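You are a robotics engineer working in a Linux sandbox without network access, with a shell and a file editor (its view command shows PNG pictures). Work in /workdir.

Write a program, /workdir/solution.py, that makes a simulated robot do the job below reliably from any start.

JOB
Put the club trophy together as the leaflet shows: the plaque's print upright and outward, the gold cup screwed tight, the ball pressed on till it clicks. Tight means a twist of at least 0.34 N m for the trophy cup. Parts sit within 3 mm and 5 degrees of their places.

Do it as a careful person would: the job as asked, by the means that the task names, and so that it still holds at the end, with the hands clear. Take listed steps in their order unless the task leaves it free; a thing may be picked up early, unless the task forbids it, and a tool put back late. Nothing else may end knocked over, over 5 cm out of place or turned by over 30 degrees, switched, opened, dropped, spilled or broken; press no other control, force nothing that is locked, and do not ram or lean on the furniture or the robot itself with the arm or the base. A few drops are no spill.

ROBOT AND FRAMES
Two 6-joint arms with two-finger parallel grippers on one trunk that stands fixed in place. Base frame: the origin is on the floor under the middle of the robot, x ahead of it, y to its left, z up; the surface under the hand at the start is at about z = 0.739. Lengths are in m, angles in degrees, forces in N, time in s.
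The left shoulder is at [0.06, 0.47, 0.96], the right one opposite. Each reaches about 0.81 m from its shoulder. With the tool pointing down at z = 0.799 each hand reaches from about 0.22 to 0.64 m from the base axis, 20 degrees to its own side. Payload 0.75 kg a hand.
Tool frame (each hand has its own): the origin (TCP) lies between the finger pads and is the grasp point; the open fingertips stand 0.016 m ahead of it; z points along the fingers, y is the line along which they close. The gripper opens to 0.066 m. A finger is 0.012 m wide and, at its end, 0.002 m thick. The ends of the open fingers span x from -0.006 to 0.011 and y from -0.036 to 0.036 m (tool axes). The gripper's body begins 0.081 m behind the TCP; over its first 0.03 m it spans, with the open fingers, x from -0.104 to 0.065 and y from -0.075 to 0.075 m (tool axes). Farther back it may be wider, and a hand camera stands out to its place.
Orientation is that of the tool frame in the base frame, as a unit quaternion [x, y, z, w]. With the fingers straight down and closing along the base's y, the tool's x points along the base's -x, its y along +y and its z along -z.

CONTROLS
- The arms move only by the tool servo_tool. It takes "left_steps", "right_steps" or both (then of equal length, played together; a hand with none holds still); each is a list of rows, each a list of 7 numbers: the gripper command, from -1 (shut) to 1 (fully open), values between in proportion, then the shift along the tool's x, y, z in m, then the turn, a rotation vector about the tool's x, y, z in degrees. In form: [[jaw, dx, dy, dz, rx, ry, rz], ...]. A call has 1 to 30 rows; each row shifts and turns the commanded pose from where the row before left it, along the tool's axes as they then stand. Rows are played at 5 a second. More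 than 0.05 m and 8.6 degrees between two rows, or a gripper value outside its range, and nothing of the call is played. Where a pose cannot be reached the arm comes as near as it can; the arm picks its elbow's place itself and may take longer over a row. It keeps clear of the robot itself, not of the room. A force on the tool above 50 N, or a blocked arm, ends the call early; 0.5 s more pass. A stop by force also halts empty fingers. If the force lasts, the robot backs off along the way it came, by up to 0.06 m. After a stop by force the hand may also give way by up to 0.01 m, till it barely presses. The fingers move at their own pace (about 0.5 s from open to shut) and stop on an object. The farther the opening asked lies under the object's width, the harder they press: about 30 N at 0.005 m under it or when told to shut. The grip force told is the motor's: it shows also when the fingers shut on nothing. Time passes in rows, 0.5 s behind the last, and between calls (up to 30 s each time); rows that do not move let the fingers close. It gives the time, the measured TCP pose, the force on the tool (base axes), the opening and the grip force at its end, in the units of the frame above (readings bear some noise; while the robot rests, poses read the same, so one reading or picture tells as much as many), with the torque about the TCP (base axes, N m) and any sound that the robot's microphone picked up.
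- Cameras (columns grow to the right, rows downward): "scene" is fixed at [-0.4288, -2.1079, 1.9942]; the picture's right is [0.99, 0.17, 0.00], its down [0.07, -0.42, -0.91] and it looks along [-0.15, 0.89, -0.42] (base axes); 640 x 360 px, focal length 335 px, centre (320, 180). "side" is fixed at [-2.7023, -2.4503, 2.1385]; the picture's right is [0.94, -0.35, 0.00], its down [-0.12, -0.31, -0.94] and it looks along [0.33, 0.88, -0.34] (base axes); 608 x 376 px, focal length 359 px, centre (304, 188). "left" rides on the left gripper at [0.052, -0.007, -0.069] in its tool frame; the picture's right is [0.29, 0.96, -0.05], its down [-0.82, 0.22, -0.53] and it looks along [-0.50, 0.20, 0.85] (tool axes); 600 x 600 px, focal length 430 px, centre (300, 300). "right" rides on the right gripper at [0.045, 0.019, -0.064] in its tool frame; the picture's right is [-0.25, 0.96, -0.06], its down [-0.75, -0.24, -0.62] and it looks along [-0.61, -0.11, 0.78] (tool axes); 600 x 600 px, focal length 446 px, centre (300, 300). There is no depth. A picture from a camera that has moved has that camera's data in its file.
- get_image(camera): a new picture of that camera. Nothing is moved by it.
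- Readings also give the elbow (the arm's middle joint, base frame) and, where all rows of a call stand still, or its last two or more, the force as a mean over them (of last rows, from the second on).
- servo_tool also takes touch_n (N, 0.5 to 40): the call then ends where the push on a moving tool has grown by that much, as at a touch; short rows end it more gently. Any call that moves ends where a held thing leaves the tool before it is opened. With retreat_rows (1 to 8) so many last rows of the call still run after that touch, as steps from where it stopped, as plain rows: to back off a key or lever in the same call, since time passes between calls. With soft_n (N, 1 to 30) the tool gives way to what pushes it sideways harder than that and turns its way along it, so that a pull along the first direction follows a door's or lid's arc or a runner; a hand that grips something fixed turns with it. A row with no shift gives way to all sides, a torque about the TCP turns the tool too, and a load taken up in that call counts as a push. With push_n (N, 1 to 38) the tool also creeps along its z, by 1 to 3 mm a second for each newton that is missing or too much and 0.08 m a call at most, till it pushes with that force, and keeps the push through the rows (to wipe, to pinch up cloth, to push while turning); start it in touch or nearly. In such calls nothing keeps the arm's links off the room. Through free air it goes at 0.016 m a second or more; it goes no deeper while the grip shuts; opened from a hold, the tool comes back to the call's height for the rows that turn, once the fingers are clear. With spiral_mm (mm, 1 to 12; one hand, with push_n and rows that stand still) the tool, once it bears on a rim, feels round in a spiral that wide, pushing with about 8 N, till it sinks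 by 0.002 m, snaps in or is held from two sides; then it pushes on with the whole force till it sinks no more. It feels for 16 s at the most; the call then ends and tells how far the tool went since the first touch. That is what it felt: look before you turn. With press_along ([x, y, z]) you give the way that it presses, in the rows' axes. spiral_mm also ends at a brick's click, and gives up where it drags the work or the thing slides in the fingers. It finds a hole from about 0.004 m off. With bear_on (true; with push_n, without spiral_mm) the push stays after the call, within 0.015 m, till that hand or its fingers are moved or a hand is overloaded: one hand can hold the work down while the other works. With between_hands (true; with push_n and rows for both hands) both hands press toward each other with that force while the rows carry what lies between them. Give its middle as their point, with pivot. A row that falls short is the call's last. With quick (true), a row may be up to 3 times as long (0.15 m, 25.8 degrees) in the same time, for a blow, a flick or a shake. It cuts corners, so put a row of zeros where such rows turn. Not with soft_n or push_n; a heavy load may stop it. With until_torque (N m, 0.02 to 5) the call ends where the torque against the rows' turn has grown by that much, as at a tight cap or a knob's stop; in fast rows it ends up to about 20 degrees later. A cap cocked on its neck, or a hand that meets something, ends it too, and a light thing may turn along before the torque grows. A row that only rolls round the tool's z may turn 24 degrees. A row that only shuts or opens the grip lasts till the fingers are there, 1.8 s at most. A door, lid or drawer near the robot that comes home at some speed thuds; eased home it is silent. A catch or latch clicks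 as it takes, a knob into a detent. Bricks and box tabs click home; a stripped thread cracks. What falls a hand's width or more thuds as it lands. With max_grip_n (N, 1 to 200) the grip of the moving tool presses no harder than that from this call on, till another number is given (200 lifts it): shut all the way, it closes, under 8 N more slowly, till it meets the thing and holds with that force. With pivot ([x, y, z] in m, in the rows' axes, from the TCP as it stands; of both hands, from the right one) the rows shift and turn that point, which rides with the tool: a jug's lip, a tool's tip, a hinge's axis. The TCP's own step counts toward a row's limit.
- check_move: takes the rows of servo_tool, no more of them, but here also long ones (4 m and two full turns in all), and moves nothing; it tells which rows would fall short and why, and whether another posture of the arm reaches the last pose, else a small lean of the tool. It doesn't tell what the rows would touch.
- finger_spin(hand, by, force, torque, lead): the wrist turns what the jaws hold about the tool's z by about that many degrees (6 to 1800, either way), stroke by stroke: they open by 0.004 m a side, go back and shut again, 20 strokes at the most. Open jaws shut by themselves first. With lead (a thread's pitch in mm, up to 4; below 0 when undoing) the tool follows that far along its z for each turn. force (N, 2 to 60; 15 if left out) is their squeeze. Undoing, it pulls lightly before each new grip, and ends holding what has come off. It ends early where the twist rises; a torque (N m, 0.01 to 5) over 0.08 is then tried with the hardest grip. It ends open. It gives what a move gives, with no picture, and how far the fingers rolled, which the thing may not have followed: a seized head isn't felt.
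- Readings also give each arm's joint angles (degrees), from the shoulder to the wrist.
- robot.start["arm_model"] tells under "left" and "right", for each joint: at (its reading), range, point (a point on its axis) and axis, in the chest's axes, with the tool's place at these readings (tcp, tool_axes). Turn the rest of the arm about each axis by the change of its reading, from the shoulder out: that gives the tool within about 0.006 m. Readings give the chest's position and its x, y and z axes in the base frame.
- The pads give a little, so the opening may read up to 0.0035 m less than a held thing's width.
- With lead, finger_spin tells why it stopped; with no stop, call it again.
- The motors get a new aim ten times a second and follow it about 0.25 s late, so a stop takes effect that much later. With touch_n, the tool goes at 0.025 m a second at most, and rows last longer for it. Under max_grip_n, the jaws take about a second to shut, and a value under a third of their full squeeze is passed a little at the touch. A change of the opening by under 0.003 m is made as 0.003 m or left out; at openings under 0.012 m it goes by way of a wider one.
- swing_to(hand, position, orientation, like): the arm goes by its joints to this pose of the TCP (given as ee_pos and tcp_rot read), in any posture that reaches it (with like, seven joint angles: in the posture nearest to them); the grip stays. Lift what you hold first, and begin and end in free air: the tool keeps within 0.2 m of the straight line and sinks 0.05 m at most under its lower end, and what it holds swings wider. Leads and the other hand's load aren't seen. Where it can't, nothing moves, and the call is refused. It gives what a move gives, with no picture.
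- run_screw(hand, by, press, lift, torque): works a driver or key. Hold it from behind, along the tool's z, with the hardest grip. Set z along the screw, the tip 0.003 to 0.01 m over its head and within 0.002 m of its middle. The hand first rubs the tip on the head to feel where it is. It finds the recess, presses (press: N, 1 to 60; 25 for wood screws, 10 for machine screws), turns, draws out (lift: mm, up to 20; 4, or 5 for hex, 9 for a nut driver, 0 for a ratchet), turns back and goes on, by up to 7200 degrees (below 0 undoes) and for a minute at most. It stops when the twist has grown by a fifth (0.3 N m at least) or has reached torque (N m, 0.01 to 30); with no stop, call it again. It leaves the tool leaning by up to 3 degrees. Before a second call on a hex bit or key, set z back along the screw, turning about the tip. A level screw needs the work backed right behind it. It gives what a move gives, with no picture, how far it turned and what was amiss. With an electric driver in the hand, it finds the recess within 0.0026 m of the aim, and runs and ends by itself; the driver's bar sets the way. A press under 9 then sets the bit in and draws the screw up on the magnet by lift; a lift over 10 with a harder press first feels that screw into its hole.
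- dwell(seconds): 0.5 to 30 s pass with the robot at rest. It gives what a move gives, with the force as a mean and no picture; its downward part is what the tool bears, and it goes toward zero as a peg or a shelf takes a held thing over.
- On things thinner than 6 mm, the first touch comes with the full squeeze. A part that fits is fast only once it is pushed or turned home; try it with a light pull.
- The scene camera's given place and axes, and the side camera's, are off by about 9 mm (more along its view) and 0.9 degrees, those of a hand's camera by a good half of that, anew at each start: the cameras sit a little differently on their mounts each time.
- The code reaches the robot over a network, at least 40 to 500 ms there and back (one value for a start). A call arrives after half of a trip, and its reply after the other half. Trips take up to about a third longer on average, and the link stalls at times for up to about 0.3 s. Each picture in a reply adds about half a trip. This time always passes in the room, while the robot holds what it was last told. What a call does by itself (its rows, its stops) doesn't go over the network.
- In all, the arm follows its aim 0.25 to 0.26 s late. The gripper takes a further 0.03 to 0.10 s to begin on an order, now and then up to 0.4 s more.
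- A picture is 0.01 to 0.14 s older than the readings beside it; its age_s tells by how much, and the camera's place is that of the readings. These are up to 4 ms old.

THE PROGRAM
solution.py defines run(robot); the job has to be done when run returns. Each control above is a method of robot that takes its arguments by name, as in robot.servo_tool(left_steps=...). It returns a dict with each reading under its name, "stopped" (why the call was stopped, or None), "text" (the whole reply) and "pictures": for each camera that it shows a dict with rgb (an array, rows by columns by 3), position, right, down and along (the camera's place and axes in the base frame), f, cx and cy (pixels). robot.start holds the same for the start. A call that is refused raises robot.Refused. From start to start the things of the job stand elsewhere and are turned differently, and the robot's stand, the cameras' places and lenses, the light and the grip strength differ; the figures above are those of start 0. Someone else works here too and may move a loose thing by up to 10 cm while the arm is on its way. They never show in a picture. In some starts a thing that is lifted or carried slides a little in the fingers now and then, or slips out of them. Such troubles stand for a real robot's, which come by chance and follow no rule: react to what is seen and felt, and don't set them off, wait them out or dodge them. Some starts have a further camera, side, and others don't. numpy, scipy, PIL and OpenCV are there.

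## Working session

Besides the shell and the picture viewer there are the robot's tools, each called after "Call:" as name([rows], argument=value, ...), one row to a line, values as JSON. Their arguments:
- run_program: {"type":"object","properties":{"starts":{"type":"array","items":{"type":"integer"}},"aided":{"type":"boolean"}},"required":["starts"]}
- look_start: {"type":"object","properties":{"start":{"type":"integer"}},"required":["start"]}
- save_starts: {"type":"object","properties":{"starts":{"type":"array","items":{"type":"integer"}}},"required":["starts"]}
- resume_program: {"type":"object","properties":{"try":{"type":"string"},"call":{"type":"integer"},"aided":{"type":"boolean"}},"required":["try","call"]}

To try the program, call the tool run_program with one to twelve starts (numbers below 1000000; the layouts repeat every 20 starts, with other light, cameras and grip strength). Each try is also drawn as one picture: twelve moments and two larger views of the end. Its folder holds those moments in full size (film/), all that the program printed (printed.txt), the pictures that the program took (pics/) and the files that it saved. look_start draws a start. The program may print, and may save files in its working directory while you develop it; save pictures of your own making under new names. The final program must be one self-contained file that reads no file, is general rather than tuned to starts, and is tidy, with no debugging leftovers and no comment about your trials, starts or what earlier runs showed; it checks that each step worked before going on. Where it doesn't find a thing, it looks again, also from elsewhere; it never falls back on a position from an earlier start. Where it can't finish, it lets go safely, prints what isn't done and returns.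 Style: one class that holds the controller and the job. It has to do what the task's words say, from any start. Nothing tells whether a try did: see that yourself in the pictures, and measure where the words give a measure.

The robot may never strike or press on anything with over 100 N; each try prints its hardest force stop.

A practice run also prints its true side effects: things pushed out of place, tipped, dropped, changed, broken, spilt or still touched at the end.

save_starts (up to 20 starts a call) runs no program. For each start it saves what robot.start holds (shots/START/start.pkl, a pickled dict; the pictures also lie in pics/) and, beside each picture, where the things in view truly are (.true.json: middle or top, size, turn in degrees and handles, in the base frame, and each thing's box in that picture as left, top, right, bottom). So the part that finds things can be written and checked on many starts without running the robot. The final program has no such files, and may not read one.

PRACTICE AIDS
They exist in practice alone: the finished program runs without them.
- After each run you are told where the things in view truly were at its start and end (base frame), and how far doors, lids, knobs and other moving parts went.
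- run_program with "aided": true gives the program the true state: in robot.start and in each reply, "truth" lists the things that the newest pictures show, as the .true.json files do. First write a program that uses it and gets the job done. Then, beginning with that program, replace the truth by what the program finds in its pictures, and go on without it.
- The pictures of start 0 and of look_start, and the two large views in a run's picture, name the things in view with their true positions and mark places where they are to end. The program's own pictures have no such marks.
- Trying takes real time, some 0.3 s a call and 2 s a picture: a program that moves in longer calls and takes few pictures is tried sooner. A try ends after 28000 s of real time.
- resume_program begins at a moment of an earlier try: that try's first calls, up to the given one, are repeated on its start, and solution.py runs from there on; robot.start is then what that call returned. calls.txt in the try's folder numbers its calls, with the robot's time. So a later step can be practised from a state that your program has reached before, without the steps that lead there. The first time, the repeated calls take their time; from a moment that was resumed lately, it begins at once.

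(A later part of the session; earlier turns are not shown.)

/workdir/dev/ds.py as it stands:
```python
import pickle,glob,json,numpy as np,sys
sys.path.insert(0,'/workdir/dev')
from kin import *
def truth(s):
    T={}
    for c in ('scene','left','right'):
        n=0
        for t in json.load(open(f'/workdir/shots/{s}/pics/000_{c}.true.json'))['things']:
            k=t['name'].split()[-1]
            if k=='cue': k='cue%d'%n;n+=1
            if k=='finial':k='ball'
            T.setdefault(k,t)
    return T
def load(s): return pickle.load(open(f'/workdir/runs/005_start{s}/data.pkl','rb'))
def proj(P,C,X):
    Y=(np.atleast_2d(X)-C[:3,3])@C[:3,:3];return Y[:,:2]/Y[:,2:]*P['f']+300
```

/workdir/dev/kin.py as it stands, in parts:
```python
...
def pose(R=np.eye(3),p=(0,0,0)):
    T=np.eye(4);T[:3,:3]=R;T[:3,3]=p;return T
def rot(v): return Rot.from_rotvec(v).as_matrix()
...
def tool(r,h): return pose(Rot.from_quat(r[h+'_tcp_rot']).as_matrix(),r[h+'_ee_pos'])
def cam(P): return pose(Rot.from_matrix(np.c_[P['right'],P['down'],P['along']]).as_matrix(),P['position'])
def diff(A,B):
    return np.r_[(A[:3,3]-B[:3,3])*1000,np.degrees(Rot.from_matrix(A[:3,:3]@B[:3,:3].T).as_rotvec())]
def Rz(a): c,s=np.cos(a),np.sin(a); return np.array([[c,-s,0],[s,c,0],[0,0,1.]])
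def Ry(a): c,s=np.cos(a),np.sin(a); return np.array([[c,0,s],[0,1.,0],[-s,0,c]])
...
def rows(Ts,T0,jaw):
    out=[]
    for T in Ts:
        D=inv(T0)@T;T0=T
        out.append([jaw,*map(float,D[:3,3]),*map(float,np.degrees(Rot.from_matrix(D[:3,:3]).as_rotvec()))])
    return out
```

View /tmp/a.png

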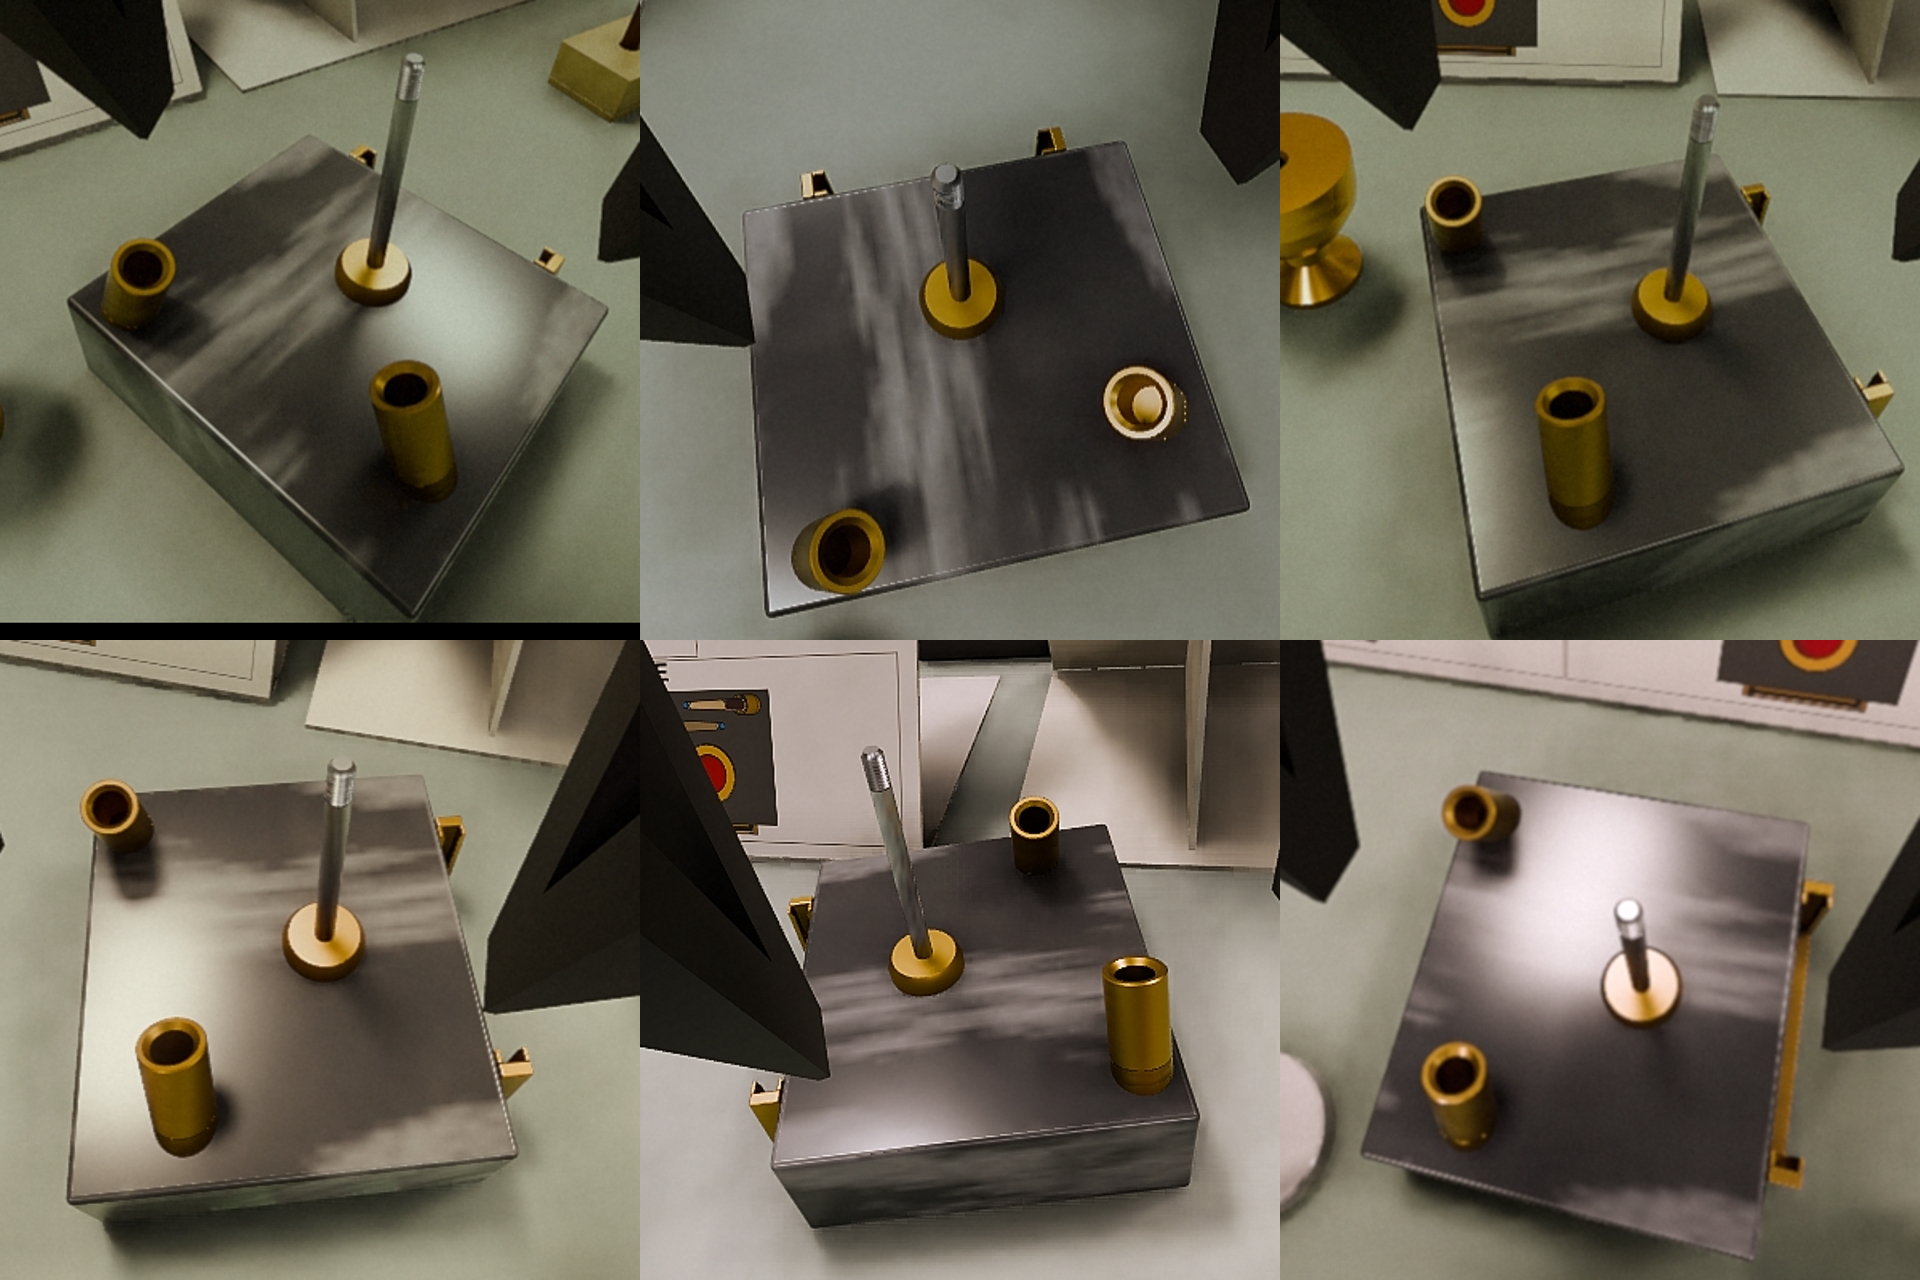

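View /tmp/b.png

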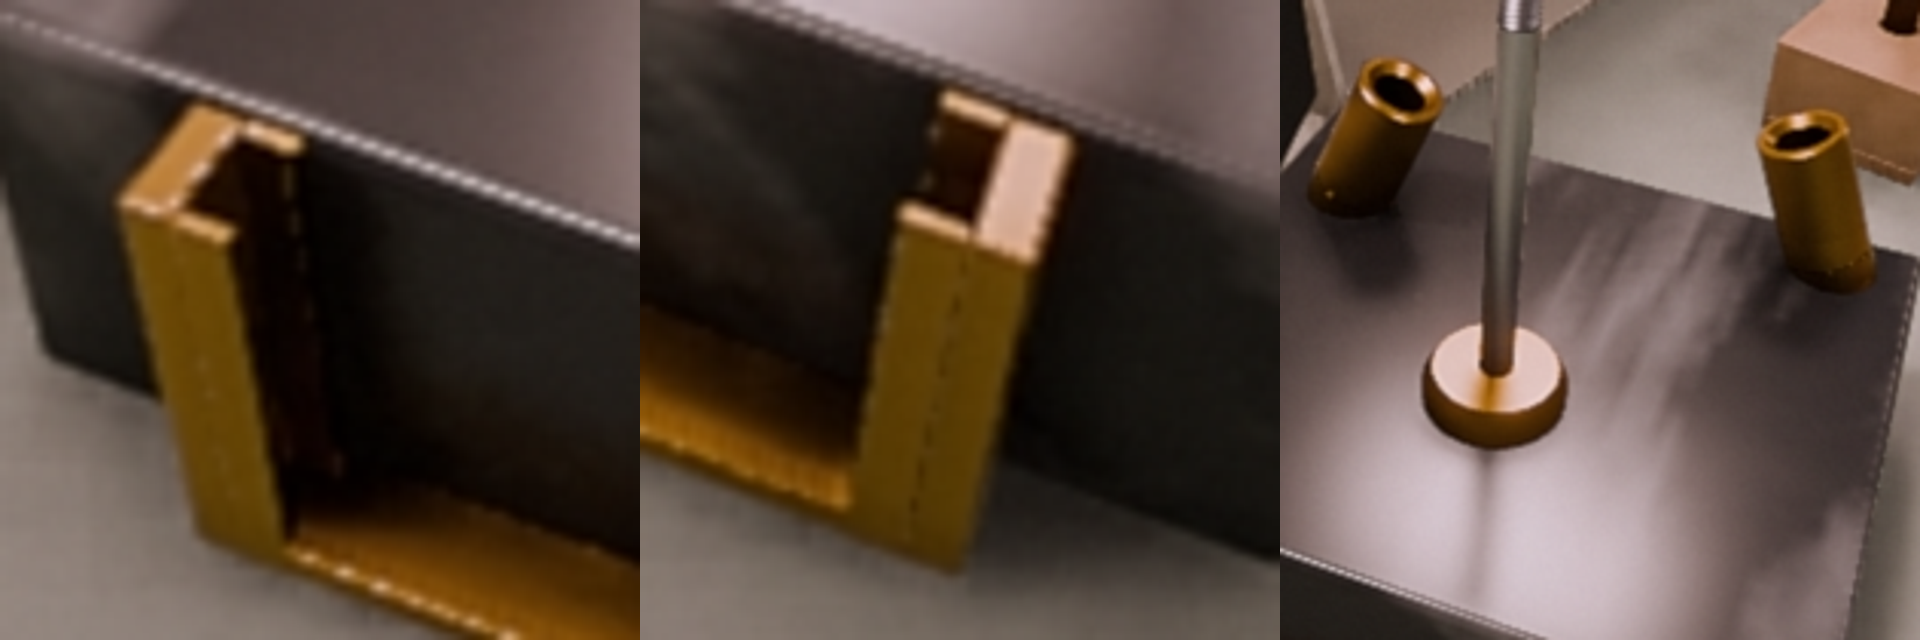

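```bash
cd /workdir; cat > /tmp/ba.py <<'EOF'
import sys;sys.path.insert(0,'dev')
from ds import *
from scipy.optimize import least_squares
np.set_printoptions(precision=1,suppress=True,linewidth=200)
L=[]
for s in (0,1,2,3,6,14):
    T=truth(s)
    for d in load(s):
        if d['tag']=='trophy base':
            C=cam(d['pic']);c=np.array(T['base']['centre'])-[0,0,.02];dist=np.linalg.norm(C[:3,3]-c);u,v=proj(d['pic'],C,c)[0];r=d['pic']['f']*0.1/dist
            L.append((dist,d['pic'],[round(x) for x in (u-r,v-r,u+r,v+r)],T['base']))
L.sort(key=lambda a:a[0])
def cr(i,o):
    b=L[i][2];return (L[i][1],L[i][3],{k:(b[2]-(x-i%3*640)/640*(b[2]-b[0]),b[3]-(y-i//3*640)/640*(b[3]-b[1])) for k,(x,y) in o.items()})
V=[cr(0,dict(fr=(312,135),fl=(608,308),br=(70,300),bl=(415,617),col=(374,264),rod=(413,60),sr=(144,266),sl=(406,387),slf=(427,475))),
cr(3,dict(fr=(422,776),fl=(517,1157),bl=(68,1198),col=(325,936),rod=(341,765),sr=(110,805),sl=(173,1046),slf=(185,1128))),
cr(4,dict(fr=(773,1165),br=(1198,1115),bl=(1105,826),fl=(820,862),fr0=(812,1228),br0=(1191,1184),col=(925,952),rod=(872,750),sl=(1034,816),sr=(1135,972),srf=(1143,1075),slf=(1037,853)))]
P=json.load(open('runs/002_start0/pics/015_left.json'))
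V.append((P,truth(0)['base'],{k:(600-x,600-y) for k,(x,y) in dict(fl=(136,371),fr=(410,466),br=(430,304),fl0=(146,420),col=(291,343),rod=(300,203),sl=(260,249),sr=(392,264),slf=(245,281),srf=(400,307),
 l1=(157.2,398.8),l2=(167.8,384.5),l3=(172.6,403.8),l4=(167.8,445.2),r1=(344.8,466.8),r2=(351.2,449.4),r3=(326.3,460.2),r4=(335,510.9),r5=(336.7,461.2),r6=(341.5,448.3),l5=(165.7,398.1),l6=(173.5,389.4),l7=(180.1,446.6)).items()}))
p0=dict(D=58,H=40,ry=-10,ch=46,rh=123,sx=42,sz=62,sfx=50,yl=30,yr=45,hx=44,hd=8,hz=38,lx=37,h0=2,ix=41,i1=7,i0=1,le=4)
def pts(p):
    globals().update(p);o=dict(fr=(65,-D,H),fl=(-65,-D,H),br=(65,D,H),bl=(-65,D,H),fr0=(65,-D,0),br0=(65,D,0),fl0=(-65,-D,0),col=(0,ry,ch),rod=(0,ry,rh),sr=(sx,yr,sz),sl=(-sx,yl,sz),srf=(sfx,yr,H),slf=(-sfx,yl,H))
    for n,g in (('l',-1),('r',1)):
        for i,q in enumerate([(hx,hd,hz),(hx,0,hz),(lx,hd,hz),(hx,hd,h0),(ix,i1,hz),(ix,i0,hz),(lx,hd,le)]): o[n+str(i+1)]=(g*q[0],-D-q[1],q[2])
    return o
def res(x):
    o=pts(dict(zip(p0,x)));r=[]
    for i,(P,t,obs) in enumerate(V):
        d=x[len(p0)+6*i:][:6];R=rot(d[3:])@Rz(np.radians(t['yaw']));c=np.r_[t['centre'][:2],t['foot_top_z'][0]]+d[:3]
        r.append((proj(P,cam(P),np.array([o[k] for k in obs])*t['size'][0]/130@R.T+c)-np.array(list(obs.values()))).ravel())
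    return np.concatenate(r)
f=least_squares(res,np.r_[list(p0.values()),np.zeros(24)],x_scale='jac')
print({k:round(float(v),1) for k,v in zip(p0,f.x)},f.fun.std());print(f.x[len(p0):].reshape(4,6)*([1000]*3+[57.3]*3))
from PIL import Image
M=Image.new('RGB',(1920,960));i=0
for tag,k,rr,n in (('trophy cup','cup',.045,2),('trophy column','column',.045,1),('marble disc','disc',.04,1),('plaque','plaque',.06,2),('ball finial','ball',.035,1),('model cue','cue0',.11,1)):
    L=[]
    for s in (0,1,2,3,6,14):
        T=truth(s)
        for d in load(s):
            if d['tag']==tag:
                C=cam(d['pic']);c=np.array(T[k]['centre']);dist=np.linalg.norm(C[:3,3]-c);u,v=proj(d['pic'],C,c)[0];r=d['pic']['f']*rr/dist
                L.append((dist,Image.fromarray(d['pic']['rgb']).crop((u-r,v-r,u+r,v+r)).rotate(180).resize((480,480),Image.BICUBIC)))
    L.sort(key=lambda a:a[0])
    for j in range(n): M.paste(L[j][1],(i%4*480,i//4*480));i+=1
M.save('/tmp/a.png')
EOF
python3 /tmp/ba.py
```

```text
{'D': 57.6, 'H': 38.7, 'ry': -14.3, 'ch': 45.4, 'rh': 122.5, 'sx': 37.3, 'sz': 67.1, 'sfx': 49.5, 'yl': 28.5, 'yr': 46.3, 'hx': 44.1, 'hd': 9.9, 'hz': 39.5, 'lx': 36.1, 'h0': 3.0, 'ix': 40.3, 'i1': 8.5, 'i0': 2.4, 'le': 6.9} 1.4173122316027362
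[[ -0.5 -10.7   4.3  -2.3  -0.    1.9]
 [  5.5  15.4   0.1   2.3  -1.4  -1.7]
 [  6.6  -1.6  -6.   -2.1  -0.5   5.5]
 [ -0.5  -2.7   1.7   1.4   0.7  -1.8]]
```

View /tmp/a.png

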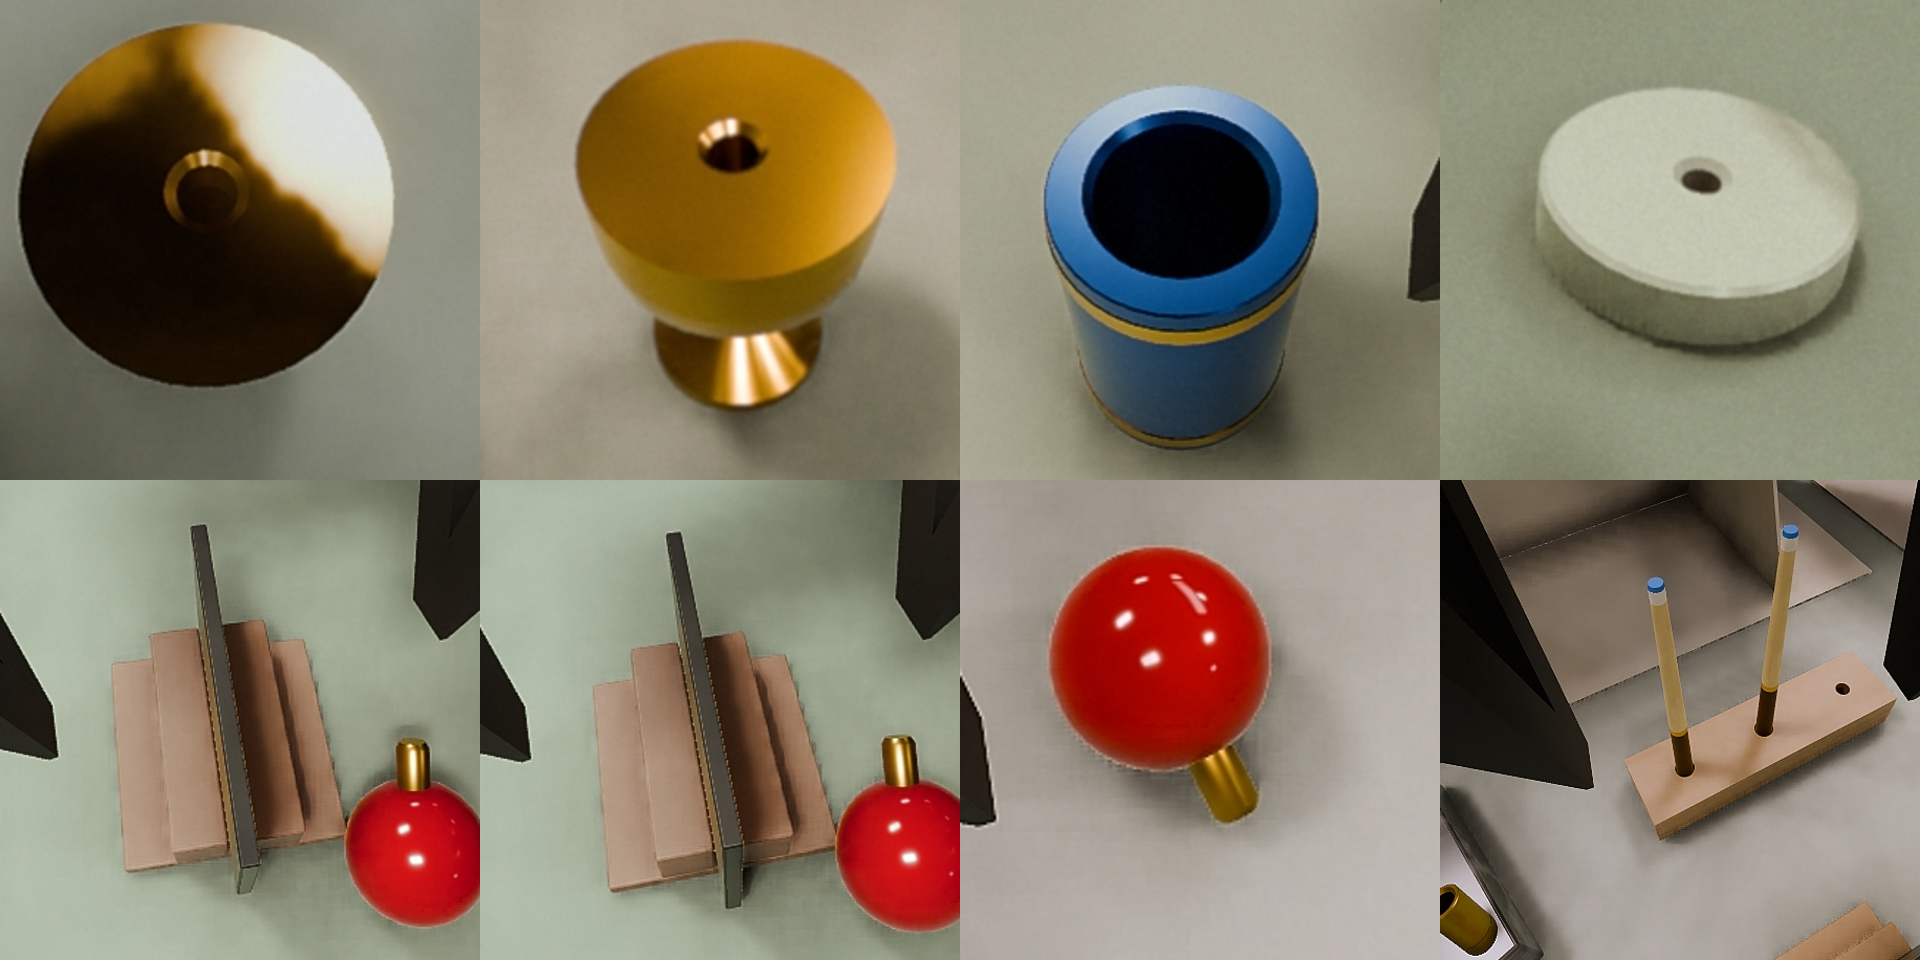

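```bash
cd /workdir; cat dev/kin.py > solution.py; cat >> solution.py <<'EOF'
np.set_printoptions(precision=1,suppress=True,linewidth=200)
def run(robot):
    s=robot.start;h='left'
    C=tool(s,h);D=np.diag([-1.,1,-1])
    def base(r): return [t for t in r['truth'] if t['name']=='trophy base'][0]
    def go(W,jaw,tag,step=0.02,**k):
        nonlocal C
        d=diff(W,C);n=int(max(np.linalg.norm(d[:3])/1000/step,np.linalg.norm(d[3:])/6))+1
        Ts=[pose(rot(np.radians(d[3:])*i/n)@C[:3,:3],C[:3,3]+d[:3]/1000*i/n) for i in range(1,n+1)]
        r=robot.servo_tool(left_steps=rows(Ts,C,jaw),**k);C=W
        g=robot.get_image(camera='left');b=base(g)
        print(tag,diff(tool(r,h),C),r['left_contact_force'],r['left_finger_gap'],r['left_finger_force'],r['stopped'],b['centre'],b['yaw'],b['tilt'],r.get('sound'))
    b=base(s);sc=b['size'][0]/.13
    rod=np.r_[b['centre'][:2],b['foot_top_z'][0]]+Rz(np.radians(b['yaw']))@[0,-0.0093,0.1]*sc
    az=np.arctan2(rod[1]-.47,rod[0]-.06)
    R=Rz(az)@Ry(-0.6)@D
    go(pose(R,rod+[0,0,0.08]),1,'above');go(pose(R,rod),1,'at');go(C,-1,'shut')
    for i in range(4): go(pose(R,C[:3,3]+[0,0,0.008]),-1,'lift')
    go(pose(R,C[:3,3]+[-0.06,0,0]),-1,'pull',0.005)
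    go(pose(Rz(0.7)@R,C[:3,3]),-1,'turn',0.005)
    go(pose(C[:3,:3],C[:3,3]-[0,0,0.032]),-1,'down',0.005)
    go(C,1,'open');go(pose(C[:3,:3],C[:3,3]+[0,0,0.1]),1,'up')
EOF
```

```text
(no output)
```

Call:
run_program(starts=[10,7], aided=true)

```text
start 10: the program ran to its end; ended at 23 s after 24 calls; force stops 0; side effects: none; picture: runs/006_start10/film.png
truly, at the start (base frame, m): trophy base middle [0.477, -0.041, 0.806], turned 123.0 degrees; model cue middle [0.502, -0.268, 0.835], turned -97.0 degrees; model cue middle [0.495, -0.323, 0.835], turned -97.0 degrees; trophy column middle [0.571, 0.138, 0.774], turned -158.0 degrees; marble disc middle [0.368, 0.192, 0.75], turned 75.0 degrees; plaque middle [0.37, -0.278, 0.774], turned -97.0 degrees; trophy cup middle [0.469, 0.202, 0.774], turned 97.0 degrees; ball finial middle [0.48, -0.475, 0.764], turned -164.0 degrees; trophy leaflet middle [0.738, 0.119, 0.879], turned -96.0 degrees
truly, at the end (base frame, m): trophy base middle [0.422, -0.041, 0.806], turned 149.0 degrees; model cue middle [0.502, -0.268, 0.835], turned -97.0 degrees; model cue middle [0.495, -0.323, 0.835], turned -97.0 degrees; trophy column middle [0.571, 0.138, 0.774], turned -158.0 degrees; marble disc middle [0.368, 0.192, 0.75], turned 75.0 degrees; plaque middle [0.37, -0.278, 0.774], turned -97.0 degrees; trophy cup middle [0.469, 0.202, 0.774], turned 97.0 degrees; ball finial middle [0.48, -0.475, 0.764], turned -164.0 degrees; trophy leaflet middle [0.738, 0.119, 0.879], turned -96.0 degrees; wiring chart middle [0.684, -0.311, 0.879], turned 83.0 degrees
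above [-2.9  1.8  0.4  0.6  0.2  0.1] [-6.2, 6.6, -0.3] 0.0661 0.1 None [0.477, -0.041, 0.806] 123.0 0 None
at [ 0.5 -1.9  8.1 -0.2 -0.2  0.2] [0.3, -0.6, 2.5] 0.0661 0.1 None [0.477, -0.041, 0.806] 123.0 0 None
shut [-0.8 -3.   6.6 -0.2 -0.   0.1] [-1.4, 0.4, 4.9] 0.0056 32.3 None [0.478, -0.04, 0.806] 123.0 0 None
lift [-1.  -2.5 -1.4  0.   0.1  0. ] [-2.1, 0.9, 2.0] 0.0056 33.2 None [0.478, -0.04, 0.806] 123.0 0 None
lift [-1.5 -1.7 -9.5  0.2  0.4 -0.1] [4.3, -6.9, 0.2] 0.0056 32.5 None [0.477, -0.039, 0.806] 123.0 0 None
lift [ -2.3   0.1 -17.6   0.9   0.7  -0.3] [0.8, -2.3, -2.2] 0.0056 33.3 None [0.476, -0.037, 0.806] 123.0 0 None
lift [ -3.3   1.8 -25.5   1.6   1.3  -0.3] [0.6, -1.9, -4.5] 0.0056 33.3 None [0.475, -0.035, 0.806] 123.0 0 None
pull [  4.8   7.3 -25.2   2.    1.5   0.7] [8.3, -8.2, -5.4] 0.0056 32.9 None [0.424, -0.03, 0.806] 126.0 0 None
turn [ -4.9   6.2 -20.5   1.8   1.8   0.4] [-6.1, 12.1, -12.7] 0.0056 33.1 None [0.416, -0.032, 0.809] 150.0 2 None
down [ 1.4 -1.   8.9 -0.5 -0.5  0.4] [-0.6, -1.1, 5.3] 0.0059 33.3 None [0.422, -0.041, 0.806] 149.0 0 None
open [ 1.4 -1.   8.9 -0.5 -0.5  0.4] [0.9, -2.8, 0.7] 0.0658 0.0 None [0.422, -0.041, 0.806] 149.0 0 None
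up [ -0.1   1.3 -26.9   2.3   0.9   0.2] [0.2, 0.6, -3.8] 0.0658 0.1 None [0.422, -0.041, 0.806] 149.0 0 None

start 7: the program ran to its end; ended at 23 s after 24 calls; force stops 0; side effects: none; picture: runs/006_start7/film.png
truly, at the start (base frame, m): trophy base middle [0.432, 0.017, 0.796], turned -90.0 degrees; model cue middle [0.55, -0.209, 0.826], turned -85.0 degrees; model cue middle [0.554, -0.265, 0.826], turned -85.0 degrees; trophy column middle [0.412, 0.186, 0.764], turned -46.0 degrees; marble disc middle [0.335, 0.192, 0.739], turned -89.0 degrees; plaque middle [0.422, -0.245, 0.764], turned -85.0 degrees; trophy cup middle [0.406, 0.346, 0.764], turned 2.0 degrees; ball finial middle [0.489, -0.269, 0.753], turned -51.0 degrees; trophy leaflet middle [0.704, 0.224, 0.869], turned -85.0 degrees
truly, at the end (base frame, m): trophy base middle [0.368, 0.022, 0.796], turned -66.0 degrees; model cue middle [0.55, -0.209, 0.826], turned -85.0 degrees; model cue middle [0.554, -0.265, 0.826], turned -85.0 degrees; trophy column middle [0.412, 0.186, 0.764], turned -46.0 degrees; marble disc middle [0.335, 0.192, 0.739], turned -89.0 degrees; plaque middle [0.422, -0.245, 0.764], turned -85.0 degrees; trophy cup middle [0.406, 0.346, 0.764], turned 2.0 degrees; ball finial middle [0.489, -0.269, 0.753], turned -51.0 degrees; trophy leaflet middle [0.704, 0.224, 0.869], turned -85.0 degrees
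above [-0.7  5.6  1.8  0.5  0.2  0.5] [-2.7, 4.5, 0.2] 0.066 0.1 None [0.432, 0.017, 0.796] -90.0 0 None
at [ 2.9 -1.   7.7 -0.3 -0.5  0.1] [0.8, -0.2, 2.5] 0.066 0.1 None [0.432, 0.017, 0.796] -90.0 0 None
shut [ 2.  -1.6  7.  -0.1 -0.7 -0.1] [1.2, -2.4, 3.1] 0.0059 32.6 None [0.432, 0.018, 0.796] -90.0 0 None
lift [ 1.7 -1.1 -1.1  0.1 -0.7 -0.1] [1.9, -2.0, 2.7] 0.0059 32.5 None [0.432, 0.018, 0.796] -90.0 0 None
lift [ 0.4  0.4 -9.4  0.5 -0.1 -0.3] [3.3, -5.8, 0.2] 0.0059 33.0 None [0.43, 0.02, 0.796] -90.0 0 None
lift [ -1.4   2.9 -17.4   1.3   0.6  -0.2] [3.6, -3.2, -3.2] 0.0059 33.5 None [0.428, 0.022, 0.796] -91.0 0 None
lift [ -3.6   5.2 -25.3   2.2   1.2  -0.3] [2.2, -3.7, -7.9] 0.0059 32.6 None [0.426, 0.025, 0.796] -91.0 0 None
pull [  2.9   7.7 -24.9   2.7   1.    0.2] [6.5, -7.1, -8.0] 0.0056 32.8 None [0.372, 0.028, 0.796] -91.0 0 None
turn [ -3.6   9.3 -18.1   2.3   1.4   0.1] [-3.8, 9.1, -13.3] 0.0056 33.0 None [0.361, 0.03, 0.8] -68.0 4 None
down [ 1.6  0.1  9.4  0.  -0.8  0.1] [-4.5, 5.9, 7.1] 0.0059 32.5 None [0.368, 0.022, 0.796] -66.0 0 None
open [ 1.2  0.   4.2  0.  -0.5  0.2] [-2.0, 2.4, 2.2] 0.066 0.1 None [0.368, 0.022, 0.796] -66.0 0 None
up [ -0.2   3.5 -20.3   2.2   0.8   0.1] [0.2, 0.1, -3.6] 0.066 0.0 None [0.368, 0.022, 0.796] -66.0 0 None
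```

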